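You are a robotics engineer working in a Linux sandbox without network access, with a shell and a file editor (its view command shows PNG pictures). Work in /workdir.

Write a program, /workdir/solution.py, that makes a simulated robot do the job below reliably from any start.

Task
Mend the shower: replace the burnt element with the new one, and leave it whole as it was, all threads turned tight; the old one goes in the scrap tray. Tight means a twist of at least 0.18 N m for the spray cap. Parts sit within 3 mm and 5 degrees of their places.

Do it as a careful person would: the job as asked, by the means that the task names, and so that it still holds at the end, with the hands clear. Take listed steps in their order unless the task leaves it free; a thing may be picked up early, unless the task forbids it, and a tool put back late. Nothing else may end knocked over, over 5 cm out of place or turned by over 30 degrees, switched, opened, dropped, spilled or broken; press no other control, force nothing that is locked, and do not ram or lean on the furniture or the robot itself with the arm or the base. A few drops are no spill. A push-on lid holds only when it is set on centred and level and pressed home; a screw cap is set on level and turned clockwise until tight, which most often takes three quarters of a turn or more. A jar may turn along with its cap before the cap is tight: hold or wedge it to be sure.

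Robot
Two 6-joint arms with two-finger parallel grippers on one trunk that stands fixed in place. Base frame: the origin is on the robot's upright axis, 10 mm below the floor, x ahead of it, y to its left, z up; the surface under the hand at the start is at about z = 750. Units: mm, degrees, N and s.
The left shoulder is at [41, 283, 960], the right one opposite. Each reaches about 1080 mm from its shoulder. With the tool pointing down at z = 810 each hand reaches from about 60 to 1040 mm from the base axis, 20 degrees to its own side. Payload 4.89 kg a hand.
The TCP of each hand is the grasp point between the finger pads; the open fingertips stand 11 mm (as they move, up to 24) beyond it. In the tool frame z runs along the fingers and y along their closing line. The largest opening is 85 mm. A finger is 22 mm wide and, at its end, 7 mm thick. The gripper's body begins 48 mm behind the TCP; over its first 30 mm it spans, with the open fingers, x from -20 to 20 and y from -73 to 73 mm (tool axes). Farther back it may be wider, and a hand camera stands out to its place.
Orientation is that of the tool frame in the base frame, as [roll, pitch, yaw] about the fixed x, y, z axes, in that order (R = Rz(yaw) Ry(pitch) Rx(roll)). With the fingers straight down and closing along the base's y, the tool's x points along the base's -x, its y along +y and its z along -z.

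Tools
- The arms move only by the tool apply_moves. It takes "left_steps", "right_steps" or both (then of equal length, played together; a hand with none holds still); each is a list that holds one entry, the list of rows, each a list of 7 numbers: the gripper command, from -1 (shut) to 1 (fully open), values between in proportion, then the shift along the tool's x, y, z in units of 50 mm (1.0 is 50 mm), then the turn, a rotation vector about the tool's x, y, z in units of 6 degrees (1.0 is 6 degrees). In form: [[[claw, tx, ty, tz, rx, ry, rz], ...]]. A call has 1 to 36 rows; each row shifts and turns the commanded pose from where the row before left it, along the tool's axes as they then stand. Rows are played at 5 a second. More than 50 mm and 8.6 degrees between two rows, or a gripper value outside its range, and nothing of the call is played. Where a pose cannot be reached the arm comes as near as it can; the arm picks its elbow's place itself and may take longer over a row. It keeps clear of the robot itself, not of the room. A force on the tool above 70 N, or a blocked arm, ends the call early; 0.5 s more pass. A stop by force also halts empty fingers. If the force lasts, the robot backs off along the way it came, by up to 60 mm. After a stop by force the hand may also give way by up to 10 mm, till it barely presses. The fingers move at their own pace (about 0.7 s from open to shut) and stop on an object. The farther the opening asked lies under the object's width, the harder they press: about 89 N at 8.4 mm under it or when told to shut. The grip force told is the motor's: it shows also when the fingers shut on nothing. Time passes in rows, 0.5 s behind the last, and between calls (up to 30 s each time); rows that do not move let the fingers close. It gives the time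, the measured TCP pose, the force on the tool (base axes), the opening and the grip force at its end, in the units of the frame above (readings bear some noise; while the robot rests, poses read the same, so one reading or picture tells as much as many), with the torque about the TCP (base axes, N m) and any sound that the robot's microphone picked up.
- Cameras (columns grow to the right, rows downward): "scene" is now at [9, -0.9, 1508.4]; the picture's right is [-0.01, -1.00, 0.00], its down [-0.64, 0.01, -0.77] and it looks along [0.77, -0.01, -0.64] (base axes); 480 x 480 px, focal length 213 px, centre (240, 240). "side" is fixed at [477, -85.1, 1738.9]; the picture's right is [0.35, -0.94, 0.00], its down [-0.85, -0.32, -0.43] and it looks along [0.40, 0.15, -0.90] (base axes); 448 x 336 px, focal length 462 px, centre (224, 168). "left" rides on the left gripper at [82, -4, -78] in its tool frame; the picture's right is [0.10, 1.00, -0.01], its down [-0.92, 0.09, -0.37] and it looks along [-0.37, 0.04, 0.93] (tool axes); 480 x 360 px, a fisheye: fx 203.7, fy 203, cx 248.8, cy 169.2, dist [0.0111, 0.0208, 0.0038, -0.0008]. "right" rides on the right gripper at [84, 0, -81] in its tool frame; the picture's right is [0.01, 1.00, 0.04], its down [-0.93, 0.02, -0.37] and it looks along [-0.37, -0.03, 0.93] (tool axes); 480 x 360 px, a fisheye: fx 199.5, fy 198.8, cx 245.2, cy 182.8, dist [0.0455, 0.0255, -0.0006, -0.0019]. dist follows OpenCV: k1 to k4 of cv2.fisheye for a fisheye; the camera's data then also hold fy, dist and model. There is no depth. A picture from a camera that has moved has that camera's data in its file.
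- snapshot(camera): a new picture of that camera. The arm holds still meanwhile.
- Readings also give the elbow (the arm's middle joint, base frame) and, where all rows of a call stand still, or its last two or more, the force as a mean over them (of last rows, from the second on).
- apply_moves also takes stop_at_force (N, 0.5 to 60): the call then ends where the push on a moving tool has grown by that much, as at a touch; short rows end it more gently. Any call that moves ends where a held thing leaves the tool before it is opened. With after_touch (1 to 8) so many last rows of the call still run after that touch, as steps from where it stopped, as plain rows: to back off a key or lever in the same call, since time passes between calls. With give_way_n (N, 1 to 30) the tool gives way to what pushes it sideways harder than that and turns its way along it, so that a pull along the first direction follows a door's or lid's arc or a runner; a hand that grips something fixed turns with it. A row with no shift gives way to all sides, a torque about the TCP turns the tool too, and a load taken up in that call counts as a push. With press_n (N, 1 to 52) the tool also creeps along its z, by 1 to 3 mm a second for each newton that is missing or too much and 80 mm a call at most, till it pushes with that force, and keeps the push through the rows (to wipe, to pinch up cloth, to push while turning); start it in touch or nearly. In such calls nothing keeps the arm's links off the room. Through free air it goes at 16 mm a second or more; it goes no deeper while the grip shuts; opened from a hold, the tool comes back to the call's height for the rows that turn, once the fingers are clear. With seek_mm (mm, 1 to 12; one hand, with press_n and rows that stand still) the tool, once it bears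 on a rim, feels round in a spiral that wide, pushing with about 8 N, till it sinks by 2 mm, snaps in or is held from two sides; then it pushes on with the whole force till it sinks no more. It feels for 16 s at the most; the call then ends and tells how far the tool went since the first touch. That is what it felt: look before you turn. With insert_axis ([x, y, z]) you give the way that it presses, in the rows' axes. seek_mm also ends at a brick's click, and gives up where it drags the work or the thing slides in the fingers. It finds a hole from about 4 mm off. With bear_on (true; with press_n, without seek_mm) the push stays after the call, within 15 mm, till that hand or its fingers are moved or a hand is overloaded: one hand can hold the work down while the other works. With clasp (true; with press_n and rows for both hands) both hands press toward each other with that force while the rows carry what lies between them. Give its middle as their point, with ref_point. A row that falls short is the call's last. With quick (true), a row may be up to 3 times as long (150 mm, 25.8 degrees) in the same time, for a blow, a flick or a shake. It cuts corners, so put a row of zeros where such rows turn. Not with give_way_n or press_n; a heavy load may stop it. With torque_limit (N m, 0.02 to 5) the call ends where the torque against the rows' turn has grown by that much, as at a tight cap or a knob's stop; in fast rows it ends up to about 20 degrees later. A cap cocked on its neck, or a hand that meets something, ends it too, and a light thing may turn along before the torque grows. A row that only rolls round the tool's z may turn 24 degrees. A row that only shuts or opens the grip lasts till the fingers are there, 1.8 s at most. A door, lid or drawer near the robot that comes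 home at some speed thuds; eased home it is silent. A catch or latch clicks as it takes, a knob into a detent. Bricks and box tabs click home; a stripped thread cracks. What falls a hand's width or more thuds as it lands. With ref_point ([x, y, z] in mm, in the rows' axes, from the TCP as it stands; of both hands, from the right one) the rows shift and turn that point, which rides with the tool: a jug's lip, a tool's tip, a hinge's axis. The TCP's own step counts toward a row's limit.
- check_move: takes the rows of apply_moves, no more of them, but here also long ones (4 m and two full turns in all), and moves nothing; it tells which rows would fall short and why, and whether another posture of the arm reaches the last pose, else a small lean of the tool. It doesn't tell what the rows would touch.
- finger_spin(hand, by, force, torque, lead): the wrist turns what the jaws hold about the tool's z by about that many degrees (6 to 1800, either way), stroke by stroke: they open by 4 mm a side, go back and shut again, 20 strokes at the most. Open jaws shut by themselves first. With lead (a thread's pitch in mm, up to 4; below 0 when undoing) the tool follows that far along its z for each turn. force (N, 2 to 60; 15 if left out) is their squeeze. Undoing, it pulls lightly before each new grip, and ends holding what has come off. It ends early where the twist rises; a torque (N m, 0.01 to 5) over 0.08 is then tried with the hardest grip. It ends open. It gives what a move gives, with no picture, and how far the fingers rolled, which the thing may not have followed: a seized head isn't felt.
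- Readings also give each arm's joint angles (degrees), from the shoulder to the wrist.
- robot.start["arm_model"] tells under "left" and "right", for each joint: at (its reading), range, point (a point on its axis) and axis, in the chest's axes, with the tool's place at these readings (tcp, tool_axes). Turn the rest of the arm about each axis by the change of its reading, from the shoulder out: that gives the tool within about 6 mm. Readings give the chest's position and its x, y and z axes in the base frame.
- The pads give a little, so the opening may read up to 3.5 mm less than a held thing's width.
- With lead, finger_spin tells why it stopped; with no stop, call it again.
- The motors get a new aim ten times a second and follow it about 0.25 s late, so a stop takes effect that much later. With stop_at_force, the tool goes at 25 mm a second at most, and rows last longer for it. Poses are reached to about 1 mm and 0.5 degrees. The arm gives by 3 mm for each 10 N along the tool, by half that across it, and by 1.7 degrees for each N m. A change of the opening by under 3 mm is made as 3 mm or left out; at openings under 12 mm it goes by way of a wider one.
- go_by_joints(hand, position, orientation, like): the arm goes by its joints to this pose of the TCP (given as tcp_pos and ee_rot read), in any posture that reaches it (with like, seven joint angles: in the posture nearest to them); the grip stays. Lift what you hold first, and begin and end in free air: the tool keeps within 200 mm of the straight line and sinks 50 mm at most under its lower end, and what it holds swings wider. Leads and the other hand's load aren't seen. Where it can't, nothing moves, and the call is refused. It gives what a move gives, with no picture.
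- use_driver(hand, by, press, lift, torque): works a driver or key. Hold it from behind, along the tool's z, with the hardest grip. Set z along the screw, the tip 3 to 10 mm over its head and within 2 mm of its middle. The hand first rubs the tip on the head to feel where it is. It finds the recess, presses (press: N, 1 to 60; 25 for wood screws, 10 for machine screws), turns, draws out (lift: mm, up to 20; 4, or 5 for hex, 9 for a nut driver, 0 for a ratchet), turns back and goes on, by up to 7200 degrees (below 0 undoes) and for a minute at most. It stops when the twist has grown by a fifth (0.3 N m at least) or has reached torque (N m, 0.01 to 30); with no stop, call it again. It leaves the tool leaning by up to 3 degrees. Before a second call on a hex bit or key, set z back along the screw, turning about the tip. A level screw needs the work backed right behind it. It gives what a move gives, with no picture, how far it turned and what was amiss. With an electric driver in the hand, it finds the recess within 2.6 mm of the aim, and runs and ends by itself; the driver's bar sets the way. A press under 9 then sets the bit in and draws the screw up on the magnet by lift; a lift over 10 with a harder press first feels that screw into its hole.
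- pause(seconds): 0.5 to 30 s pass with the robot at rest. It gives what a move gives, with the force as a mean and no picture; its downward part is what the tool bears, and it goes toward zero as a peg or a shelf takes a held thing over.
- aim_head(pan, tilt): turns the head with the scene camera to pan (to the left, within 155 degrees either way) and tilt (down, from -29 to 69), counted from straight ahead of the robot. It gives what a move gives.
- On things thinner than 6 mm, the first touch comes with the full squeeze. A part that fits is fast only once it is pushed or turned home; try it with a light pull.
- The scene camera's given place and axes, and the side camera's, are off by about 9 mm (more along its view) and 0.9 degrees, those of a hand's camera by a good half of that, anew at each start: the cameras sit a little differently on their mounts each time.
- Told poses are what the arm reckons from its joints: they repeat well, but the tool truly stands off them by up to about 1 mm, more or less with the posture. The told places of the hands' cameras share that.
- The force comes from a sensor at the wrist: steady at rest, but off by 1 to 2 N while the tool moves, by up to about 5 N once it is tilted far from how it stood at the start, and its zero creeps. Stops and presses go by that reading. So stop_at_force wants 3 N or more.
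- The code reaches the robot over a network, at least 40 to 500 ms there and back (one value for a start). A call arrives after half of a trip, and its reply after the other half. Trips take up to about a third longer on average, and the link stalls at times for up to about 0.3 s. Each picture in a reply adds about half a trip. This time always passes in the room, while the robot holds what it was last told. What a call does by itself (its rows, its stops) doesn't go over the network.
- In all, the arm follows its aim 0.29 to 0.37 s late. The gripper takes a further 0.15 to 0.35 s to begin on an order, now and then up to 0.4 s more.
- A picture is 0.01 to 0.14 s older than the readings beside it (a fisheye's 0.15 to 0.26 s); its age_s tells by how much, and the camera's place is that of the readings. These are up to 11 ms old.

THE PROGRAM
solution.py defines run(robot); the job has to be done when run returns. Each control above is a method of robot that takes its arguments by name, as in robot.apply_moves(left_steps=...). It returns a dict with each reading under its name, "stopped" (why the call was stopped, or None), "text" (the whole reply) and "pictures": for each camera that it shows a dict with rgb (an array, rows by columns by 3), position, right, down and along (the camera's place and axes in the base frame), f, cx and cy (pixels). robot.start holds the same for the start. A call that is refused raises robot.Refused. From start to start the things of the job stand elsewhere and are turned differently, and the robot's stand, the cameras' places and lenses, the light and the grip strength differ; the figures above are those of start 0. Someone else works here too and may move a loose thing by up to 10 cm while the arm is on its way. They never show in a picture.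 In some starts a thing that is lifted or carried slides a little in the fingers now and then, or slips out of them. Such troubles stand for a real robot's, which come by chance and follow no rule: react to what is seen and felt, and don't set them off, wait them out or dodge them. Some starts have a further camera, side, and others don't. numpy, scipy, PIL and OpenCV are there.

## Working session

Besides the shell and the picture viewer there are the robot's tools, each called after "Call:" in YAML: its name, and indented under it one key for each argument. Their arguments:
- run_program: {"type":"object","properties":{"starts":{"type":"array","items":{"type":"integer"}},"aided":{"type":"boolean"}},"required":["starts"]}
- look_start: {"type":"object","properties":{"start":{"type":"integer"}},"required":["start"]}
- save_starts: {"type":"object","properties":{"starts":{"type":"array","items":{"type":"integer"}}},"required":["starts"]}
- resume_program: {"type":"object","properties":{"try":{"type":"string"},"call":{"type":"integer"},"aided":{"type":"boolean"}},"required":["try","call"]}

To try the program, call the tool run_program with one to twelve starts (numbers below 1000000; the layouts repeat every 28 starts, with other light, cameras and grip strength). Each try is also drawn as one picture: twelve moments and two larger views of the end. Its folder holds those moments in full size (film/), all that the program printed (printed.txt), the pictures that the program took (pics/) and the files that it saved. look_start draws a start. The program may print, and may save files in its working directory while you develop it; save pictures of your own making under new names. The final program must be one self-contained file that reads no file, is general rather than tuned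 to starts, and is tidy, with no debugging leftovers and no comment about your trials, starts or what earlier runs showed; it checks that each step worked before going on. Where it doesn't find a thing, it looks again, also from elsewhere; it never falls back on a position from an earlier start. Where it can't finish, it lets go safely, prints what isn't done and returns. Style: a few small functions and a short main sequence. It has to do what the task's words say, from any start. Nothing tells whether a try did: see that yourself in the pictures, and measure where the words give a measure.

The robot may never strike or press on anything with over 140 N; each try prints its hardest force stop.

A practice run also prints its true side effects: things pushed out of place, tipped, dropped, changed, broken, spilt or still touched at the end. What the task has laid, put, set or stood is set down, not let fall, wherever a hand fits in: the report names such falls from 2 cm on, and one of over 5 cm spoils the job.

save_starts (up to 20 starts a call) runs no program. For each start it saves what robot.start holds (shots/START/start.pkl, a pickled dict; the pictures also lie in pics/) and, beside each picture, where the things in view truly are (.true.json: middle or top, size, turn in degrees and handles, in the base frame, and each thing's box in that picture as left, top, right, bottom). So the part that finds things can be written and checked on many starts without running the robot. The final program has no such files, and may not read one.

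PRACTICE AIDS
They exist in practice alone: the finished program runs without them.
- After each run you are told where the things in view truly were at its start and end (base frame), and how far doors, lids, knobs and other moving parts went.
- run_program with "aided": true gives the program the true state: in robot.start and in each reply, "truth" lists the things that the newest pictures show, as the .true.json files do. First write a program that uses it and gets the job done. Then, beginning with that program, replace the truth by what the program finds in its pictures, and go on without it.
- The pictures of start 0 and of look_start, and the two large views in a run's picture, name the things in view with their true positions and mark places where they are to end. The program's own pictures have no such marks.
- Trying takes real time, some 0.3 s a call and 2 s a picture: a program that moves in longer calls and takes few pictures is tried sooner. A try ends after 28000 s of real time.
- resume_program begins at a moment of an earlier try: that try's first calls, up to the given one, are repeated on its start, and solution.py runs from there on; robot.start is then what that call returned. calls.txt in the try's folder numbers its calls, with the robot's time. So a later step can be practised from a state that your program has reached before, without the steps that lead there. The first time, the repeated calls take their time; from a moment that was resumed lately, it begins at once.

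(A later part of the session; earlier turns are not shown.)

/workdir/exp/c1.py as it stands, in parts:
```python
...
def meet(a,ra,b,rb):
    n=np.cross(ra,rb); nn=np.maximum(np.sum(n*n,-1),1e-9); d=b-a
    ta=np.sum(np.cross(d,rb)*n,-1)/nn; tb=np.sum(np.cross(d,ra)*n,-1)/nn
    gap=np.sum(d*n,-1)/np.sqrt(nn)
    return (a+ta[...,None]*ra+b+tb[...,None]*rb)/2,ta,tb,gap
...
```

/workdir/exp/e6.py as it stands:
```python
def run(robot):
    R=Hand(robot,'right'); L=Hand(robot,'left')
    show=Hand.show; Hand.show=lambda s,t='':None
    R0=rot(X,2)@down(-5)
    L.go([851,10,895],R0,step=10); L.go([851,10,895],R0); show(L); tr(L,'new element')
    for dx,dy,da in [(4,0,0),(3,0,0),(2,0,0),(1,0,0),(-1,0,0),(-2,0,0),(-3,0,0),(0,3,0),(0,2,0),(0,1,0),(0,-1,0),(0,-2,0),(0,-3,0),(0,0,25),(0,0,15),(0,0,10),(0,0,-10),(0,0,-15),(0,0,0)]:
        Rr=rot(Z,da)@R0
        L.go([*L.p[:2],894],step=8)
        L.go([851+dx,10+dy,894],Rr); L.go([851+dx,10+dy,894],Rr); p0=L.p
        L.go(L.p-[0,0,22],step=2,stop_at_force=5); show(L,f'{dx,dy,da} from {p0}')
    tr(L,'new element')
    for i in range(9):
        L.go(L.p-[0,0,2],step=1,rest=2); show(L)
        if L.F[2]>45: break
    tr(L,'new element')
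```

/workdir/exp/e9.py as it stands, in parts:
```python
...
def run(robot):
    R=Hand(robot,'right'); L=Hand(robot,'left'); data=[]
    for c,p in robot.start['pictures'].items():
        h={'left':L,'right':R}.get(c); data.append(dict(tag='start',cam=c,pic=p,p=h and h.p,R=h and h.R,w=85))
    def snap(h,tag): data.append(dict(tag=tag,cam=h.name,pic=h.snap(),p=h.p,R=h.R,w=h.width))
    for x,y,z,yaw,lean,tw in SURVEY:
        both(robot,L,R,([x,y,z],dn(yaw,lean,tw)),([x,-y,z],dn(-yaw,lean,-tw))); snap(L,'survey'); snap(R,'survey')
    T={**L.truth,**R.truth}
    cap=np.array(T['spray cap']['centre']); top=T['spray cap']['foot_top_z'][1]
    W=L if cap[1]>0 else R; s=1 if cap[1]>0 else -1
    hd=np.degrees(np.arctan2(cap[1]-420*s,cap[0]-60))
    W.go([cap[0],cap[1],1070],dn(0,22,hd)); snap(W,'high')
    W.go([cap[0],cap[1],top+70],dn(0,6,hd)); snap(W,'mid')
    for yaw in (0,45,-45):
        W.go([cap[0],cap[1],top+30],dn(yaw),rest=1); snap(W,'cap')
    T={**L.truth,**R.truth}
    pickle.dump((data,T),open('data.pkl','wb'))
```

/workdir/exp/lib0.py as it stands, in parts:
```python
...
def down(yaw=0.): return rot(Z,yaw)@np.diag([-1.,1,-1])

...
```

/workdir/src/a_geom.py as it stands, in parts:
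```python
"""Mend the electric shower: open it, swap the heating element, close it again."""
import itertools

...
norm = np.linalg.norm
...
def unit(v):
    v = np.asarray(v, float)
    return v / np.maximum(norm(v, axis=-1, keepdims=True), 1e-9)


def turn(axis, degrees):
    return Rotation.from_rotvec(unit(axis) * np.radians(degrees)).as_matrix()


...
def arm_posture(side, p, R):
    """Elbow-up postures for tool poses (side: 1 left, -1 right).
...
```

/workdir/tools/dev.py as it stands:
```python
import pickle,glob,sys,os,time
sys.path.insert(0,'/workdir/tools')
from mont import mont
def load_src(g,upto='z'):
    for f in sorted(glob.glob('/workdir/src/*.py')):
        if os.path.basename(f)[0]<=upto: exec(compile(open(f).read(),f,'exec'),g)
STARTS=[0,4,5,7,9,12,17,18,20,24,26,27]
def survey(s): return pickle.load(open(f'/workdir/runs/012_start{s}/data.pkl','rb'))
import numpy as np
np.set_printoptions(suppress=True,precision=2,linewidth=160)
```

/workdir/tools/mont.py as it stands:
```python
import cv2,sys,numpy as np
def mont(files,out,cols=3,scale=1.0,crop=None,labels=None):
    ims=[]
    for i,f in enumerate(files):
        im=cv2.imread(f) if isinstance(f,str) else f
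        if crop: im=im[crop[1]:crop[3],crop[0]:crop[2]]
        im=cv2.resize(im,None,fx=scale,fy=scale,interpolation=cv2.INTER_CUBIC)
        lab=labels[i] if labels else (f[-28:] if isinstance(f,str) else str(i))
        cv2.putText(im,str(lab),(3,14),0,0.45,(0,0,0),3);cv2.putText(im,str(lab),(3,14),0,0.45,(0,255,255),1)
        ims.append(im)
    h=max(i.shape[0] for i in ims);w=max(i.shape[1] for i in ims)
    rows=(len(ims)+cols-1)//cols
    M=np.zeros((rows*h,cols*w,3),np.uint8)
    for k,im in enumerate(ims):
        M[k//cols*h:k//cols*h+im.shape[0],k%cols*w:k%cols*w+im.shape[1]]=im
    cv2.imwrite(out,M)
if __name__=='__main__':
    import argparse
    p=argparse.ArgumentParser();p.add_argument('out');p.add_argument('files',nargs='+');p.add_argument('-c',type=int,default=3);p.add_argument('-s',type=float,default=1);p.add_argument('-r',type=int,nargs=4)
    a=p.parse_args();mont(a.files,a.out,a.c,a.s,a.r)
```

```bash
cd /workdir; cat > src/b_view.py <<'E'


# ---------------------------------------------------------------- cameras

def blur(image, sigma):
    return cv2.GaussianBlur(np.float32(image), (0, 0), sigma)


def disc(radius):
    return cv2.getStructuringElement(cv2.MORPH_ELLIPSE, (2 * radius + 1,) * 2)


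def patch(centre, reach, step, across=X, along=Y):
    """A square grid of points about a centre."""
    s = np.arange(-reach, reach + step / 2, step)
    return centre + s[:, None, None] * across + s[None, :, None] * along


class View:
    """A picture of a hand's fisheye camera; mount is the correction of that camera's seat."""

    def __init__(self, picture, mount):
        self.rgb = np.ascontiguousarray(picture['rgb'], np.uint8)
        self.grey = np.float32(self.rgb).mean(2)
        self.mount = mount
        self.told_place = np.array(picture['position'], float)
        self.told_axes = Rotation.from_matrix(np.column_stack([picture[k] for k in ('right', 'down', 'along')]))
        self.focal = np.array([picture['f'], picture['fy']])
        self.centre = np.array([picture['cx'], picture['cy']]) - .5
        self.dist = np.r_[np.array(picture['dist'])[::-1], 1.]

    @property
    def place(self):
        return self.told_place + self.told_axes.apply(self.mount[:3])

    @property
    def axes(self):
        return (self.told_axes * Rotation.from_rotvec(np.radians(self.mount[3:]))).as_matrix()

    def project(self, points):
        local = (np.asarray(points) - self.place) @ self.axes
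        off = np.maximum(np.hypot(local[..., 0], local[..., 1]), 1e-9)
        angle = np.minimum(np.arctan2(off, local[..., 2]), 1.6)
        scale = angle * np.polyval(self.dist, angle ** 2) / off
        return local[..., :2] * scale[..., None] * self.focal + self.centre

    def rays(self, pixels):
        flat = (np.asarray(pixels, float) - self.centre) / self.focal
        angles = np.linspace(0, 1.6, 801)
        angle = np.interp(norm(flat, axis=-1), angles * np.polyval(self.dist, angles ** 2), angles)[..., None]
        return np.concatenate([unit(flat) * np.sin(angle), np.cos(angle)], axis=-1) @ self.axes.T

    def sample(self, image, grid, outside=0.):
        """What an image made from this picture shows at a grid of points in the room."""
        return cv2.remap(np.float32(image), np.float32(self.project(grid)), None, cv2.INTER_LINEAR,
                         borderValue=(outside,) * 4)

    @functools.cached_property
    def lit(self):
        """The pixels that are clear of the black fingers and corners."""
        dark = cv2.morphologyEx(np.uint8(blur(self.rgb.max(2), 1) < 35), cv2.MORPH_OPEN, disc(3))
        return cv2.dilate(dark, disc(7)) == 0

    @functools.cached_property
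    def features(self):
        points, codes = cv2.SIFT_create(contrastThreshold=.02, enable_precise_upscale=True).detectAndCompute(
            np.uint8(self.grey), np.uint8(self.lit))
        return np.array([k.pt for k in points]), np.sqrt(codes / codes.sum(1, keepdims=True))


def ray_gaps(a, b, in_a, in_b):
    """By how many pixels the rays of matched points in two views miss each other, and how far off they meet."""
    ra, rb, base = a.rays(in_a), b.rays(in_b), b.place - a.place
    normal = np.cross(ra, rb)
    size = np.maximum(np.sum(normal ** 2, 1), 1e-9)
    far = np.array([np.sum(np.cross(base, r) * normal, 1) / size for r in (rb, ra)])
    return a.focal[0] * (normal @ base) / np.sqrt(size) / np.maximum(norm(far, axis=0), 1e-9), far.min(0)


def matches(a, b):
    (in_a, code_a), (in_b, code_b) = a.features, b.features
    unlike = 1 - code_a @ code_b.T
    best, two = unlike.argmin(1), np.partition(unlike, 1, axis=1)
    sure = (unlike.argmin(0)[best] == np.arange(len(best))) & (two[:, 0] < .6 * two[:, 1])
    in_a, in_b = in_a[sure], in_b[best[sure]]
    gap, far = ray_gaps(a, b, in_a, in_b)
    sound = (far > 60) & (far < 2000) & (abs(gap) < 4 + 2000 / np.maximum(far, 1))
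    return a, b, in_a[sound], in_b[sound]


def calibrate(views, mounts):
    """Corrects the seats of both hand cameras so that their pictures agree with each other."""
    pairs = [matches(a, b) for a, b in itertools.combinations(views, 2) if norm(a.place - b.place) > 20]
    pairs = [pair for pair in pairs if len(pair[2]) >= 8]

    def errors(x):
        mounts[:] = x.reshape(2, 6)
        return np.concatenate([ray_gaps(*pair)[0] / .3 for pair in pairs] + list(mounts / np.repeat([5, .5], 3)))

    for tolerance in (5, 1):
        errors(least_squares(errors, mounts.flatten(), loss='cauchy', f_scale=tolerance, max_nfev=12).x)
E
sed -i 's/^import itertools/import functools\nimport itertools/' src/a_geom.py
cat >> tools/dev.py <<'E'
def views_of(s,g,tags=None):
    data,T=survey(s); f=f'/workdir/v/mounts{s}.npy'
    M=np.load(f) if os.path.exists(f) else np.zeros((2,6)); V=[]
    for d in data:
        if d['cam'] in('left','right'):
            v=g['View'](d['pic'],M[int(d['cam']=='right')]); v.tag=d['tag']; v.cam=d['cam']; v.tool=(d['p'],d['R']); V.append(v)
    if not os.path.exists(f): g['calibrate'](V,M); np.save(f,M)
    return [v for v in V if tags is None or v.tag in tags],T,M
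E
cat > exp/c2.py <<'E'
import sys; sys.path.insert(0,'tools')
from dev import *
load_src(globals(),'b')
for s in STARTS:
    t0=time.time(); V,T,M=views_of(s,globals(),('start','survey')); t1=time.time()
    zs=np.arange(700,790,3.); sc=[]
    for v in V: v.L=np.log(blur(v.grey,1)+8)
    for z in zs:
        G=patch(np.array([800,0,z]),600,5)
        tex=[]
        for v in V:
            o=v.sample(v.L,G); ok=v.sample(v.lit,G)*(norm(G-v.place,axis=-1)<750)
            tex.append(np.tanh((blur(o,.6)-blur(o,2.5))/.01)*ok)
        tex=np.array(tex); sc.append(((tex.sum(0)**2).sum()/(tex**2).sum()))
    sc=np.array(sc); i=sc.argmax(); c=np.polyfit(zs[i-1:i+2],sc[i-1:i+2],2); z=-c[1]/2/c[0]
    print(s,'%.1f'%z,T['leaflet']['foot_top_z'][0],sc.max(),np.median(sc),'%.1f %.1f'%(t1-t0,time.time()-t1),M.ravel())
E
python3 exp/c2.py
```

```text
0 751.5 750.0 3.7337127 2.4876804 4.0 3.4 [-0.79 -0.08 -4.74  0.52 -0.01  0.25 -3.93  3.28 -0.14  0.66  0.2   0.11]
4 736.3 733.0 3.3669999 2.300612 4.6 2.9 [ 2.85  3.19  5.16 -0.16  0.17 -0.11 -0.29  0.99  2.51 -0.22  0.43  0.02]
5 735.9 731.0 3.7672563 2.332908 4.9 2.7 [ 1.45 -2.38 -8.69  0.16  0.54  0.15  0.45  6.15 -9.44 -0.45  0.41  0.21]
7 745.7 744.0 3.9346502 2.3884578 5.0 3.0 [ -3.64   0.11 -11.98  -0.12   0.14  -0.    -1.04   2.59  -1.17   0.14  -0.19   0.1 ]
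9 746.3 744.0 3.7051024 2.6180577 4.5 2.9 [-3.43  1.78 -0.73  0.32 -0.52 -0.32  2.75 -0.85  5.19 -0.22 -0.34 -0.13]
12 740.2 738.0 3.8169148 2.4081821 5.0 2.8 [ 2.12  0.83  4.83  0.44 -0.01 -0.84 -1.57  3.97  3.11  0.42 -0.16 -0.23]
17 742.2 741.0 3.5647194 2.1909175 4.5 2.9 [ 0.57 -4.96 -1.94  0.36 -0.22  0.44  1.7   0.51 -7.98  0.03  0.23 -0.3 ]
18 747.1 743.0 3.6904624 2.2837932 4.9 2.7 [-0.46 -1.21  5.24 -0.26 -0.38  0.79 -1.58 -2.01 -5.69 -0.34 -0.21  0.59]
20 751.4 748.0 3.4697149 2.2584724 4.4 2.6 [  0.3    2.81  -3.9    0.17   0.4   -0.06  -0.72   2.31 -11.09  -0.65  -0.41  -0.2 ]
24 750.7 749.0 3.4088964 2.271604 4.1 2.5 [ 5.67 -2.12 -6.43  0.06 -0.06  0.4   3.03 -3.25 -5.91 -0.54  0.25  0.09]
26 750.0 744.0 3.5841005 2.5385184 4.4 2.9 [  0.06   1.9  -10.71  -0.08  -0.26  -0.19   0.23   0.65  -3.7   -0.49   0.26   0.15]
27 735.2 731.0 3.1328754 2.276413 4.2 2.7 [ 3.12  4.14  0.05  0.4   0.27 -0.31 -0.75 -2.92 -1.42 -0.29 -0.42  0.22]
```

```bash
cd /workdir; cat > exp/c3.py <<'E'
import sys; sys.path.insert(0,'tools')
from dev import *
import warnings; warnings.simplefilter('ignore')
load_src(globals(),'b')
ims=[]
for s in STARTS:
    V,T,M=views_of(s,globals(),('start','survey'))
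    z=T['leaflet']['foot_top_z'][0]
    G=patch(np.array([800,0,z]),750,3)[120:420]
    O=[]
    for v in V:
        o=v.sample(v.rgb,G); ok=(v.sample(v.lit,G)>.99)&(norm(G-v.place,axis=-1)<800)
        core=ok&(G[...,0]>480)&(G[...,0]<1000)&(abs(G[...,1])<600)
        o=o/np.median(o[core],0)*150; o[~ok]=np.nan; O.append(o)
    m=np.nan_to_num(np.nanmedian(O,0)); ims.append(np.clip(m,0,255).astype(np.uint8)[::-1,::-1,::-1].copy())
mont(ims,'v/a.png',3,1,None,STARTS)
E
python3 exp/c3.py
```

```text
(no output)
```

View /workdir/v/a.png

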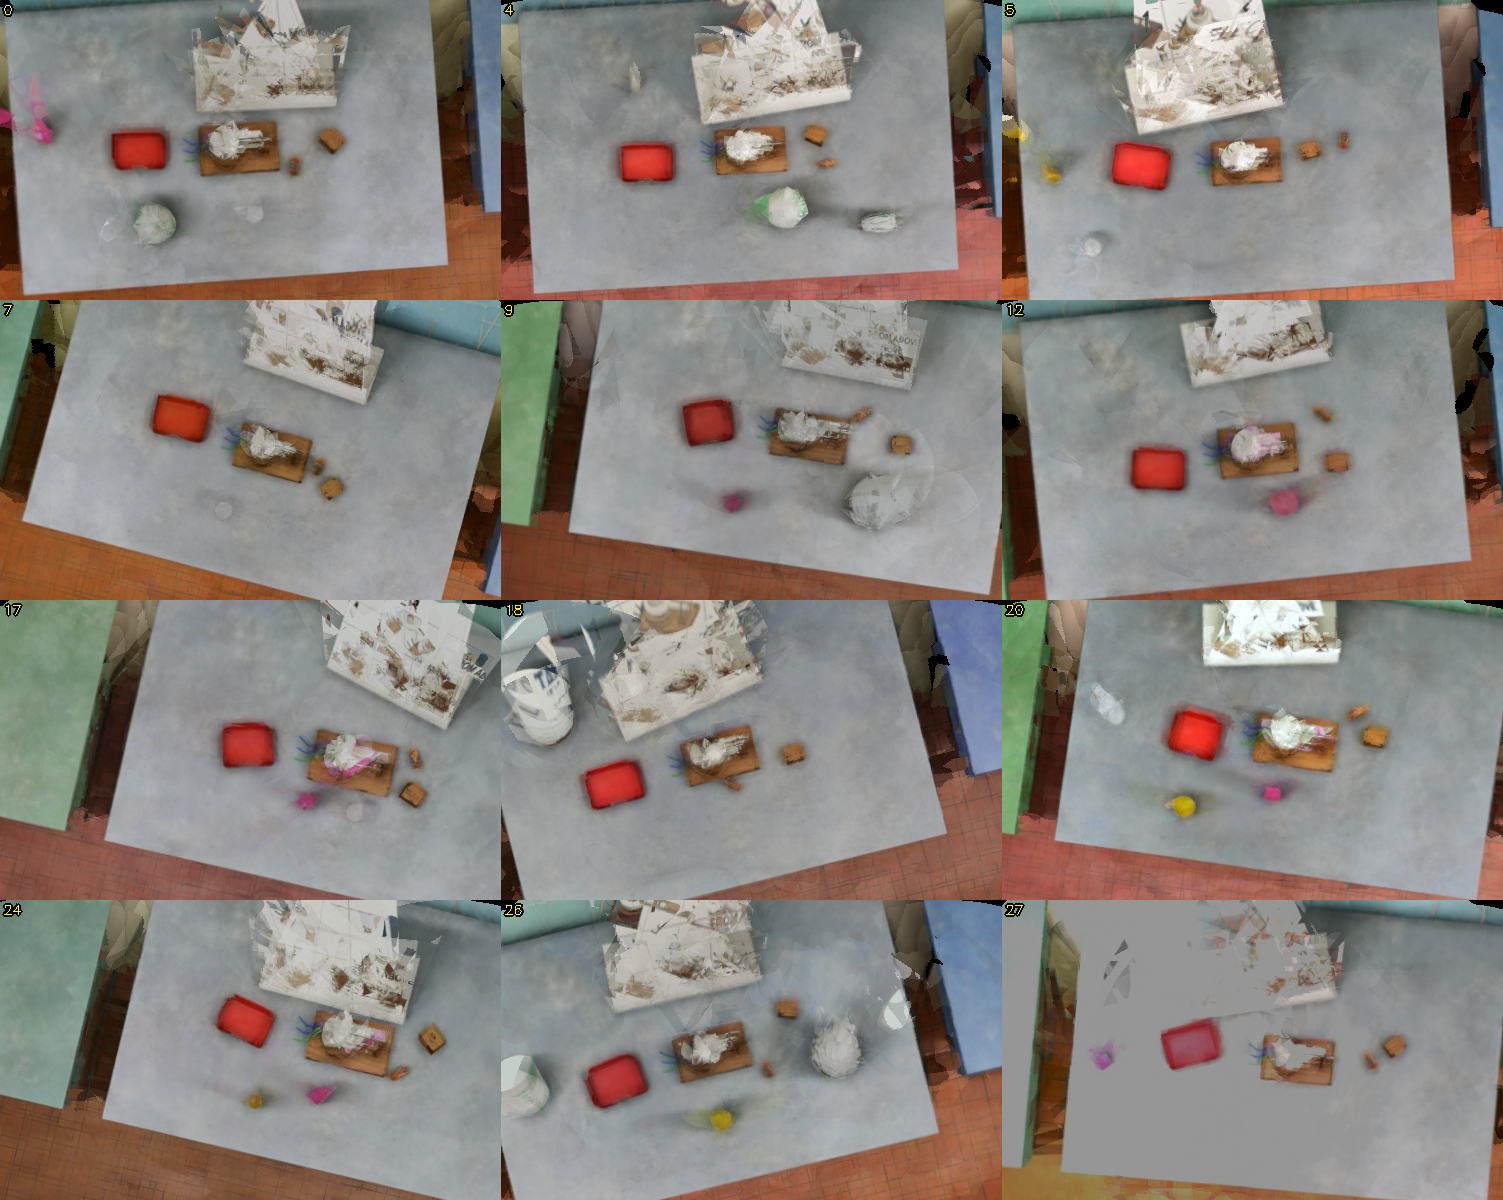

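```bash
cd /workdir; cat > exp/c4.py <<'E'
import sys; sys.path.insert(0,'tools')
from dev import *
load_src(globals(),'b')
ims=[];lab=[]
for s in (27,9):
    V,T,M=views_of(s,globals())
    for i in (1,4,6,5,15,16): ims.append(V[i].rgb[:,:,::-1].copy()); lab.append(f'{s} {i} {V[i].cam}')
mont(ims,'v/a.png',3,1,None,lab)
for f in sorted(glob.glob('shots/*/start.pkl'),key=lambda f:int(f.split('/')[1])):
    st=pickle.load(open(f,'rb')); o=[]
    for c in ('left','right'):
        v=View(st['pictures'][c],np.zeros(6)); G=patch(np.array([650,0,740.]),180,5)
        o.append(np.median(v.sample(v.rgb,G).reshape(-1,3),0).astype(int))
    print(f.split('/')[1],*o,end=' | ')
E
python3 exp/c4.py
```

```text
0 [141 142 133] [141 144 134] | 1 [165 161 162] [182 184 169] | 2 [130 126 119] [111 113 104] | 3 [191 190 187] [165 173 170] | 4 [122 115 105] [165 161 157] | 5 [144 150 137] [119 110 108] | 6 [161 175 172] [141 143 156] | 7 [153 164 153] [156 156 142] | 8 [143 153 139] [150 156 131] | 9 [188 179 166] [164 159 158] | 10 [154 131 114] [133 113 107] | 11 [117 116 101] [135 135 127] | 12 [146 155 151] [146 154 137] | 13 [137 131 121] [109 103 107] | 14 [159 136 121] [133 138 120] | 15 [141 137 119] [132 119 102] | 16 [193 181 189] [192 187 166] | 17 [177 171 179] [178 177 167] | 18 [156 158 172] [162 168 173] | 19 [139 138 139] [141 142 128] | 20 [119 109 100] [142 126 111] | 21 [116 108 105] [157 145 141] | 22 [143 132 126] [135 147 130] | 23 [126 123 113] [126 127 120] | 24 [170 165 165] [169 174 173] | 25 [195 210 192] [188 185 175] | 26 [218 207 216] [142 152 153] | 27 [254 254 254] [132 138 132] | 28 [144 153 125] [146 139 114] | 29 [183 167 163] [172 167 167] | 30 [151 151 151] [142 139 150] | 31 [194 189 171] [167 161 148] | 32 [197 194 172] [195 198 170] | 56 [183 199 180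] [161 157 151] | 59 [124 133 137] [135 139 156] | 87 [143 150 142] [140 147 137] | 1003 [161 171 154] [139 147 137] | 5000 [162 157 157] [154 155 150] | 5001 [129 120 106] [137 128 117] | 5002 [161 163 161] [198 200 189] | 
```

View /workdir/v/a.png

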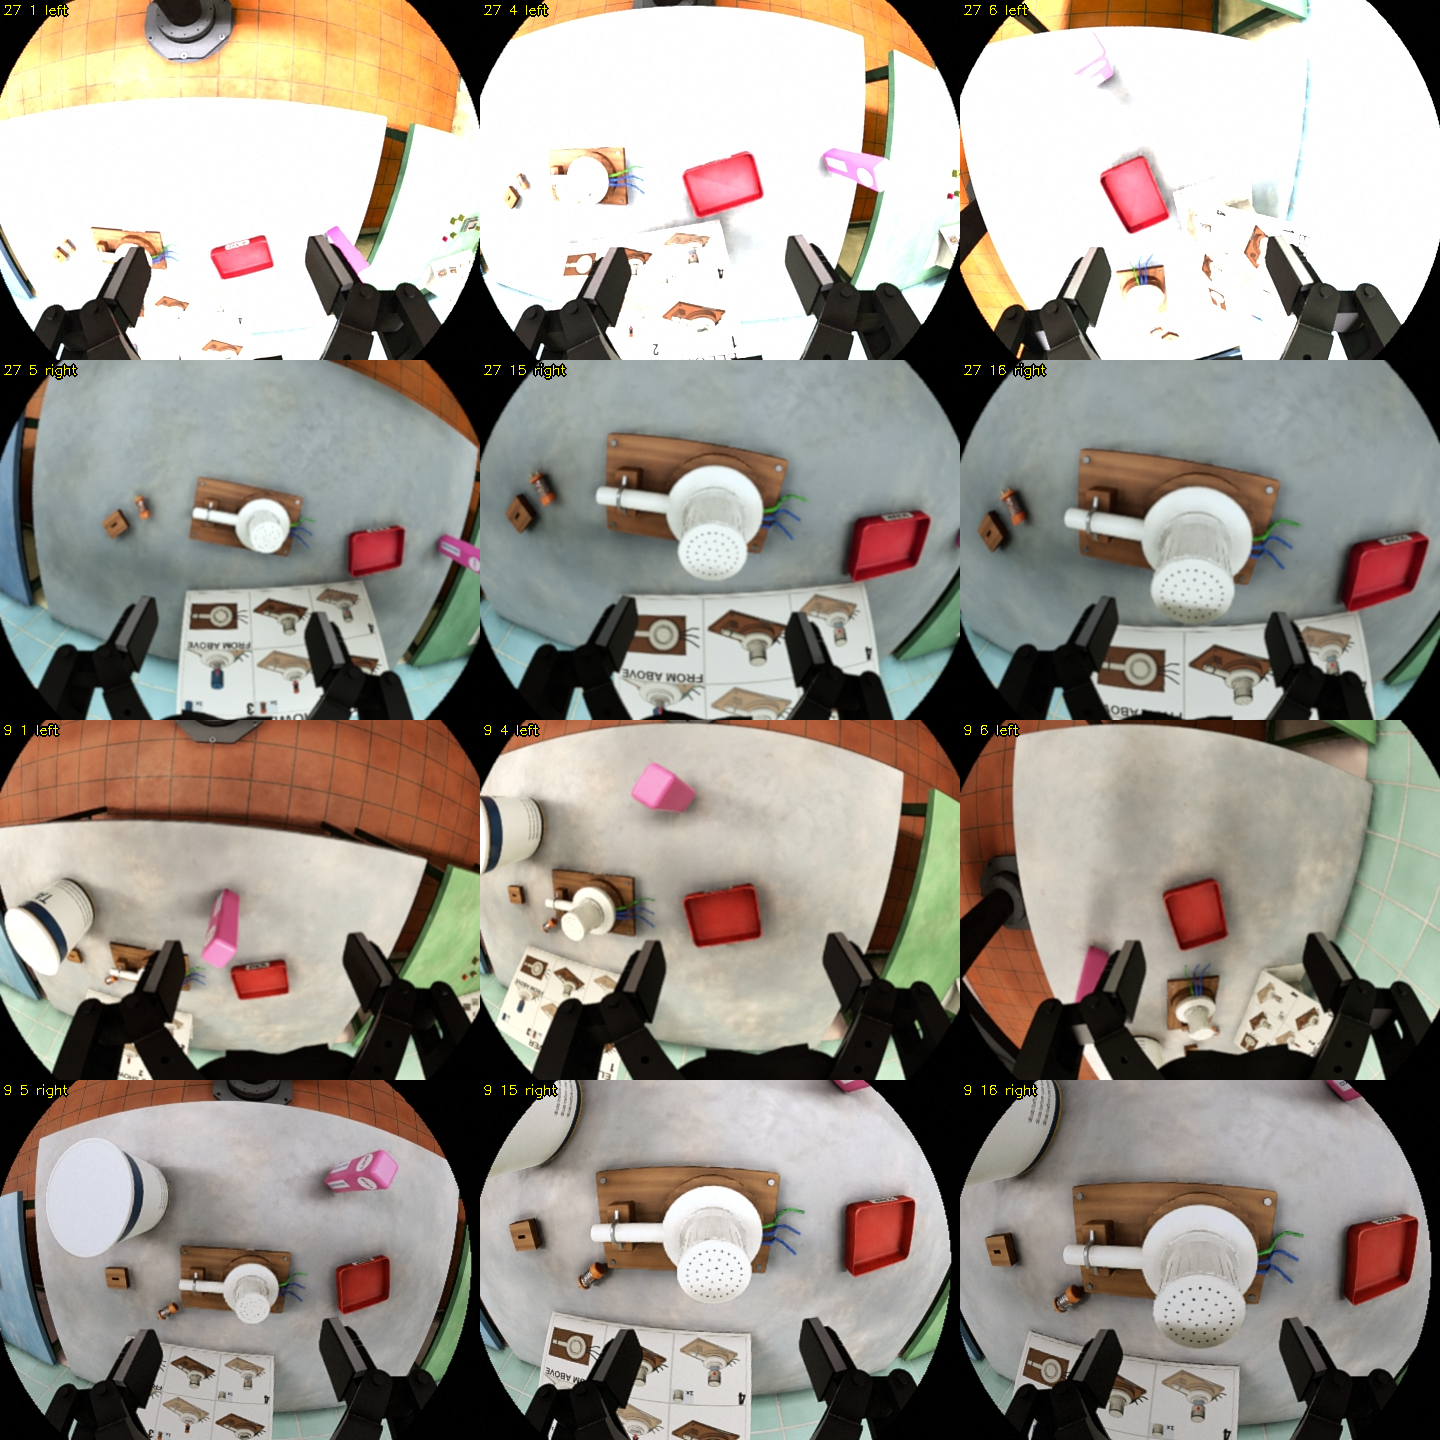

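Call:
save_starts:
  starts: [55,83,111,139,54,82,6000,6001,6002,6003,6004,6005,6006,6007,6008,6009,6010,6011,6012,6013]

```text
shots/55: start.pkl, pics/000_scene.true.json, pics/000_right.true.json, pics/000_left.true.json, pics/000_side.true.json
shots/83: start.pkl, pics/000_scene.true.json, pics/000_right.true.json, pics/000_left.true.json, pics/000_side.true.json
shots/111: start.pkl, pics/000_scene.true.json, pics/000_right.true.json, pics/000_left.true.json, pics/000_side.true.json
shots/139: start.pkl, pics/000_scene.true.json, pics/000_right.true.json, pics/000_left.true.json, pics/000_side.true.json
shots/54: start.pkl, pics/000_scene.true.json, pics/000_right.true.json, pics/000_left.true.json, pics/000_side.true.json
shots/82: start.pkl, pics/000_scene.true.json, pics/000_right.true.json, pics/000_left.true.json, pics/000_side.true.json
shots/6000: start.pkl, pics/000_scene.true.json, pics/000_right.true.json, pics/000_left.true.json, pics/000_side.true.json
shots/6001: start.pkl, pics/000_scene.true.json, pics/000_right.true.json, pics/000_left.true.json, pics/000_side.true.json
shots/6002: start.pkl, pics/000_scene.true.json, pics/000_right.true.json, pics/000_left.true.json, pics/000_side.true.json
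shots/6003: start.pkl, pics/000_scene.true.json, pics/000_right.true.json, pics/000_left.true.json, pics/000_side.true.json
shots/6004: start.pkl, pics/000_scene.true.json, pics/000_right.true.json, pics/000_left.true.json, pics/000_side.true.json
shots/6005: start.pkl, pics/000_scene.true.json, pics/000_right.true.json, pics/000_left.true.json, pics/000_side.true.json
shots/6006: start.pkl, pics/000_scene.true.json, pics/000_right.true.json, pics/000_left.true.json, pics/000_side.true.json
shots/6007: start.pkl, pics/000_scene.true.json, pics/000_right.true.json, pics/000_left.true.json, pics/000_side.true.json
shots/6008: start.pkl, pics/000_scene.true.json, pics/000_right.true.json, pics/000_left.true.json, pics/000_side.true.json
shots/6009: start.pkl, pics/000_scene.true.json, pics/000_right.true.json, pics/000_left.true.json, pics/000_side.true.json
shots/6010: start.pkl, pics/000_scene.true.json, pics/000_right.true.json, pics/000_left.true.json, pics/000_side.true.json
shots/6011: start.pkl, pics/000_scene.true.json, pics/000_right.true.json, pics/000_left.true.json, pics/000_side.true.json
shots/6012: start.pkl, pics/000_scene.true.json, pics/000_right.true.json, pics/000_left.true.json, pics/000_side.true.json
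shots/6013: start.pkl, pics/000_scene.true.json, pics/000_right.true.json, pics/000_left.true.json, pics/000_side.true.json
```

Call:
save_starts:
  starts: [6014,6015,6016,6017,6018,6019,6020,6021,6022,6023,6024,6025,6026,6027,6028,6029,6030,6031,6032,6033]

```text
shots/6014: start.pkl, pics/000_scene.true.json, pics/000_right.true.json, pics/000_left.true.json, pics/000_side.true.json
shots/6015: start.pkl, pics/000_scene.true.json, pics/000_right.true.json, pics/000_left.true.json, pics/000_side.true.json
shots/6016: start.pkl, pics/000_scene.true.json, pics/000_right.true.json, pics/000_left.true.json, pics/000_side.true.json
shots/6017: start.pkl, pics/000_scene.true.json, pics/000_right.true.json, pics/000_left.true.json, pics/000_side.true.json
shots/6018: start.pkl, pics/000_scene.true.json, pics/000_right.true.json, pics/000_left.true.json, pics/000_side.true.json
shots/6019: start.pkl, pics/000_scene.true.json, pics/000_right.true.json, pics/000_left.true.json, pics/000_side.true.json
shots/6020: start.pkl, pics/000_scene.true.json, pics/000_right.true.json, pics/000_left.true.json, pics/000_side.true.json
shots/6021: start.pkl, pics/000_scene.true.json, pics/000_right.true.json, pics/000_left.true.json, pics/000_side.true.json
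shots/6022: start.pkl, pics/000_scene.true.json, pics/000_right.true.json, pics/000_left.true.json, pics/000_side.true.json
shots/6023: start.pkl, pics/000_scene.true.json, pics/000_right.true.json, pics/000_left.true.json, pics/000_side.true.json
shots/6024: start.pkl, pics/000_scene.true.json, pics/000_right.true.json, pics/000_left.true.json, pics/000_side.true.json
shots/6025: start.pkl, pics/000_scene.true.json, pics/000_right.true.json, pics/000_left.true.json, pics/000_side.true.json
shots/6026: start.pkl, pics/000_scene.true.json, pics/000_right.true.json, pics/000_left.true.json, pics/000_side.true.json
shots/6027: start.pkl, pics/000_scene.true.json, pics/000_right.true.json, pics/000_left.true.json, pics/000_side.true.json
shots/6028: start.pkl, pics/000_scene.true.json, pics/000_right.true.json, pics/000_left.true.json, pics/000_side.true.json
shots/6029: start.pkl, pics/000_scene.true.json, pics/000_right.true.json, pics/000_left.true.json, pics/000_side.true.json
shots/6030: start.pkl, pics/000_scene.true.json, pics/000_right.true.json, pics/000_left.true.json, pics/000_side.true.json
shots/6031: start.pkl, pics/000_scene.true.json, pics/000_right.true.json, pics/000_left.true.json, pics/000_side.true.json
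shots/6032: start.pkl, pics/000_scene.true.json, pics/000_right.true.json, pics/000_left.true.json, pics/000_side.true.json
shots/6033: start.pkl, pics/000_scene.true.json, pics/000_right.true.json, pics/000_left.true.json, pics/000_side.true.json
```

```bash
cd /workdir; cat >> tools/dev.py <<'E'
import json
def saved():
    for f in sorted(glob.glob('/workdir/shots/*/start.pkl'),key=lambda f:int(f.split('/')[-2])):
        s=int(f.split('/')[-2]); T={}
        for j in glob.glob(f'/workdir/shots/{s}/pics/*.true.json'):
            t=json.load(open(j)); t=t.get('things',t) if isinstance(t,dict) else t
            for x in t: T[x['name']]=x
        yield s,f,T
E
cat > exp/c5.py <<'E'
import sys; sys.path.insert(0,'tools')
from dev import *
load_src(globals(),'b')
br=[];gaps={}
task=('new element','spray cap','scrap','wooden block','leaflet','scrap tray')
def boxd(p,t):
    c=np.array(t['centre']); d=turn(Z,-t['yaw'])@(p-c); sz=t['size']
    if abs(sz[0]-sz[1])<4: return norm(d[:2])-sz[0]/2
    return norm(np.maximum(abs(d[:2])-np.array(sz[:2])/2,0))
for s,f,T in saved():
    st=pickle.load(open(f,'rb'))
    for c in ('left','right'):
        v=View(st['pictures'][c],np.zeros(6)); G=patch(np.array([650,0,740.]),180,5)
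        br.append((int(np.median(v.sample(v.grey,G))),s,c))
    for a in ('new element','spray cap','scrap tray'):
        if a not in T: print('missing',s,a); continue
        p=np.array(T[a]['centre'])
        for n,t in T.items():
            if n not in task: gaps.setdefault((a,'clutter'),[]).append((int(boxd(p,t)),s,n,int(t['size'][2])))
        if 'leaflet' in T and s<28: gaps.setdefault((a,'leaflet'),[]).append((int(boxd(p,T['leaflet'])),s))
        if 'wooden block' in T and s<28 and a=='new element': gaps.setdefault((a,'block'),[]).append((int(boxd(p,T['wooden block'])),s))
    for n,t in T.items():
        if n not in task: gaps.setdefault('kinds',set()).add((n,tuple(t['size']),t['tilt']))
    if s<28:
        c=np.array(T['spray cap']['centre']); top=T['spray cap']['foot_top_z'][1]; side=1 if c[1]>0 else -1
        zs=np.arange(top-30,1100,2.); P=np.c_[0*zs+c[0],0*zs+c[1],zs]; R=np.tile(down(),(len(zs),1,1))
        o=[]
        for sd in (side,-side):
            sl=arm_posture(sd,P,R)[0]; o.append(zs[sl>0].max()-top if (sl>0).any() else None)
        e=np.array(T['new element']['centre']); t=np.array(T['scrap tray']['centre'])
        print(s,'LR'[side<0],c[:2],'max z over top',o,'el',e[:2],'dist H %.0f W %.0f'%(norm(e[:2]-[60,-420*side]),norm(e[:2]-[60,420*side])),'tray W %.0f'%norm(t[:2]-[60,420*side]))
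print(sorted(br)[:4],sorted(br)[-8:])
for k,v in gaps.items(): print(k,sorted(v)[:(12 if k!='kinds' else 40)])
E
python3 exp/c5.py
```

```text
missing 0 scrap trayTraceback (most recent call last):
  File "/workdir/exp/c5.py", line 30, in <module>
    e=np.array(T['new element']['centre']); t=np.array(T['scrap tray']['centre'])
                                                       ~^^^^^^^^^^^^^^
KeyError: 'scrap tray'
```

```bash
cd /workdir; sed -i "s/e=np.array(T\['new element'\]\['centre'\]); t=np.array(T\['scrap tray'\]\['centre'\])/e=np.array(T.get('new element',{'centre':[0,0,0]})['centre']); t=np.array(T.get('scrap tray',{'centre':[0,0,0]})['centre'])/; s/if s<28:\$/if s<28 and 'spray cap' in T:/; s/print('missing',s,a); //" exp/c5.py; python3 exp/c5.py
```

```text
0 L [856.  72.] max z over top [np.float64(132.0), None] el [ 801. -132.] dist H 795 W 924 tray W 424
1 R [ 850. -167.] max z over top [np.float64(232.0), None] el [ 921. -384.] dist H 1178 W 862 tray W 424
2 R [ 851. -123.] max z over top [np.float64(196.0), None] el [ 760. -206.] dist H 939 W 732 tray W 424
3 L [852.  10.] max z over top [np.float64(70.0), np.float64(36.0)] el [ 780. -316.] dist H 727 W 1030 tray W 424
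4 L [851.  36.] max z over top [np.float64(134.0), np.float64(8.0)] el [ 814. -220.] dist H 780 W 989 tray W 761
5 L [816.  52.] max z over top [np.float64(226.0), np.float64(98.0)] el [ 885. -274.] dist H 838 W 1078 tray W 747
6 R [ 849. -148.] max z over top [np.float64(230.0), None] el [ 740. -205.] dist H 924 W 713 tray W 424
7 R [857. -33.] max z over top [np.float64(98.0), None] el [ 801. -202.] dist H 967 W 772 tray W 1086
8 L [871. 206.] max z over top [np.float64(216.0), None] el [792. 132.] dist H 917 W 787 tray W 733
9 R [ 901. -140.] max z over top [np.float64(94.0), None] el [ 959. -334.] dist H 1173 W 903 tray W 424
10 R [ 861. -110.] max z over top [np.float64(174.0), None] el [ 695. -278.] dist H 944 W 651 tray W 424
11 L [850.  71.] max z over top [np.float64(176.0), None] el [ 818. -179.] dist H 795 W 966 tray W 424
12 L [848.  21.] max z over top [np.float64(102.0), np.float64(34.0)] el [ 956. -213.] dist H 920 W 1097 tray W 424
13 L [828.  17.] max z over top [np.float64(132.0), np.float64(88.0)] el [ 743. -160.] dist H 731 W 896 tray W 746
14 L [906. 130.] max z over top [np.float64(88.0), None] el [ 877. -139.] dist H 864 W 990 tray W 809
15 R [830. -20.] max z over top [np.float64(152.0), np.float64(98.0)] el [ 759. -321.] dist H 1019 W 706 tray W 424
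16 L [856. 224.] max z over top [np.float64(212.0), None] el [804.  -2.] dist H 853 W 855 tray W 424
17 R [ 824. -269.] max z over top [np.float64(212.0), None] el [ 823. -494.] dist H 1191 W 767 tray W 424
18 L [830. 129.] max z over top [np.float64(226.0), None] el [756.  57.] dist H 844 W 785 tray W 688
19 R [ 841. -122.] max z over top [np.float64(232.0), None] el [ 740. -271.] dist H 969 W 696 tray W 424
20 R [883. -93.] max z over top [np.float64(84.0), None] el [ 961. -310.] dist H 1160 W 908 tray W 424
21 R [ 885. -190.] max z over top [np.float64(188.0), None] el [ 882. -395.] dist H 1158 W 822 tray W 424
22 R [832. -25.] max z over top [np.float64(138.0), np.float64(70.0)] el [ 733. -205.] dist H 918 W 707 tray W 424
23 R [844. -55.] max z over top [np.float64(136.0), None] el [ 781. -386.] dist H 1081 W 722 tray W 1025
24 R [ 885. -263.] max z over top [np.float64(194.0), None] el [ 787. -446.] dist H 1131 W 727 tray W 424
25 R [ 838. -166.] max z over top [np.float64(228.0), None] el [ 764. -333.] dist H 1031 W 709 tray W 424
26 L [839. 151.] max z over top [np.float64(226.0), None] el [792. -51.] dist H 820 W 870 tray W 698
27 R [ 827. -102.] max z over top [np.float64(240.0), None] el [ 817. -356.] dist H 1084 W 760 tray W 424
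[(101, 6002, 'right'), (106, 13, 'right'), (108, 2, 'right'), (108, 21, 'left')] [(194, 6031, 'right'), (195, 5002, 'right'), (198, 6010, 'right'), (199, 25, 'left'), (203, 6020, 'left'), (209, 6010, 'left'), (213, 26, 'left'), (254, 27, 'left')]
('new element', 'clutter') [(94, 5, 'glued pipe', 110), (106, 32, 'hair cream tub', 151), (108, 6006, 'glued pipe', 110), (112, 4, 'hair cream tub', 151), (112, 6024, 'hair cream tub', 151), (121, 54, 'tallow tub', 191), (126, 6000, 'hand torch', 167), (127, 6022, 'dish soap bottle', 195), (132, 25, 'hair cream tub', 151), (135, 4, 'hand soap bottle', 255), (137, 30, 'hand soap bottle', 255), (141, 6016, 'hand soap bottle', 255)]
('spray cap', 'clutter') [(109, 6033, 'spray bottle', 270), (110, 6005, 'spray bottle', 270), (119, 26, 'glued pipe', 110), (124, 29, 'hand soap bottle', 255), (126, 20, 'hand soap bottle', 255), (126, 6012, 'hand soap bottle', 255), (136, 139, 'spray bottle', 270), (136, 6001, 'hair cream tub', 151), (136, 6029, 'hair cream tub', 151), (137, 27, 'spray bottle', 270), (137, 83, 'spray bottle', 270), (137, 111, 'spray bottle', 270)]
kinds [('citric acid beaker', (68.0, 66.0, 90.0), 0), ('cotton pad pack', (50.0, 40.0, 185.0), 0), ('dish soap bottle', (64.0, 64.0, 195.0), 0), ('glued pipe', (33.0, 33.0, 110.0), 0), ('hair cream tub', (134.0, 134.0, 151.0), 0), ('hand soap bottle', (78.0, 78.0, 255.0), 0), ('hand torch', (56.0, 56.0, 167.0), 0), ('spray bottle', (111.0, 58.0, 270.0), 0), ('tallow tub', (176.0, 176.0, 191.0), 0)]
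('new element', 'block') [(43, 15), (49, 7), (56, 22), (63, 11), (65, 17), (107, 9), (109, 19), (125, 1), (193, 6)]
('scrap tray', 'clutter') [(130, 6008, 'tallow tub', 191), (165, 7, 'tallow tub', 191), (178, 18, 'glued pipe', 110), (178, 23, 'dish soap bottle', 195), (179, 6010, 'glued pipe', 110), (180, 8, 'glued pipe', 110), (180, 6028, 'glued pipe', 110), (181, 6006, 'spray bottle', 270), (193, 5002, 'tallow tub', 191), (197, 26, 'hair cream tub', 151), (197, 56, 'hand torch', 167), (197, 82, 'hair cream tub', 151)]
```

```bash
cd /workdir; cat > exp/c6.py <<'E'
import sys; sys.path.insert(0,'tools')
from dev import *
load_src(globals(),'b')
def bare(v,table):
    L=np.log(blur(v.rgb,1.2)+10)
    slope=norm([cv2.Sobel(L,-1,1,0),cv2.Sobel(L,-1,0,1)],axis=0).max(2)/8
    px=np.stack(np.meshgrid(np.arange(480),np.arange(360)),-1); r=v.rays(px)
    far=(table-v.place[2])/np.minimum(r[...,2],-1e-3); P=v.place+far[...,None]*r
    core=v.lit&(abs(P[...,0]-750)<220)&(abs(P[...,1])<450)
    ref=np.median(L[core],0); d=L-ref; chroma=norm(d-d.mean(2,keepdims=True),axis=2)
    weak=slope>.012; lab,n=ndimage.label(weak,np.ones((3,3)))
    edge=np.isin(lab,np.unique(lab[slope>.025]))&weak
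    smooth=~edge&(chroma<.13)&v.lit&(far<1000)
    inner=cv2.erode(np.uint8(smooth),disc(4))
    lab,n=ndimage.label(inner); area=np.bincount(lab.ravel()); area[0]=0
    keep=cv2.dilate(np.uint8(lab==area.argmax()),disc(4))>0
    return keep,edge
if __name__=='__main__':
  ims=[];lab=[]
  for s,ii in ((9,(0,4,5,7)),(0,(1,4,5,12)),(4,(3,5,7,4)),(26,(4,5,7,10))):
    V,T,M=views_of(s,globals()); z=T['leaflet']['foot_top_z'][0]
    for i in ii:
        k,e=bare(V[i],z); im=V[i].rgb[:,:,::-1].copy(); im[k]=im[k]*[.6,1,.6]; ims.append(im); lab.append(f'{s} {i}')
  mont(ims,'v/a.png',4,.85,None,lab)
E
python3 exp/c6.py
```

```text
(no output)
```

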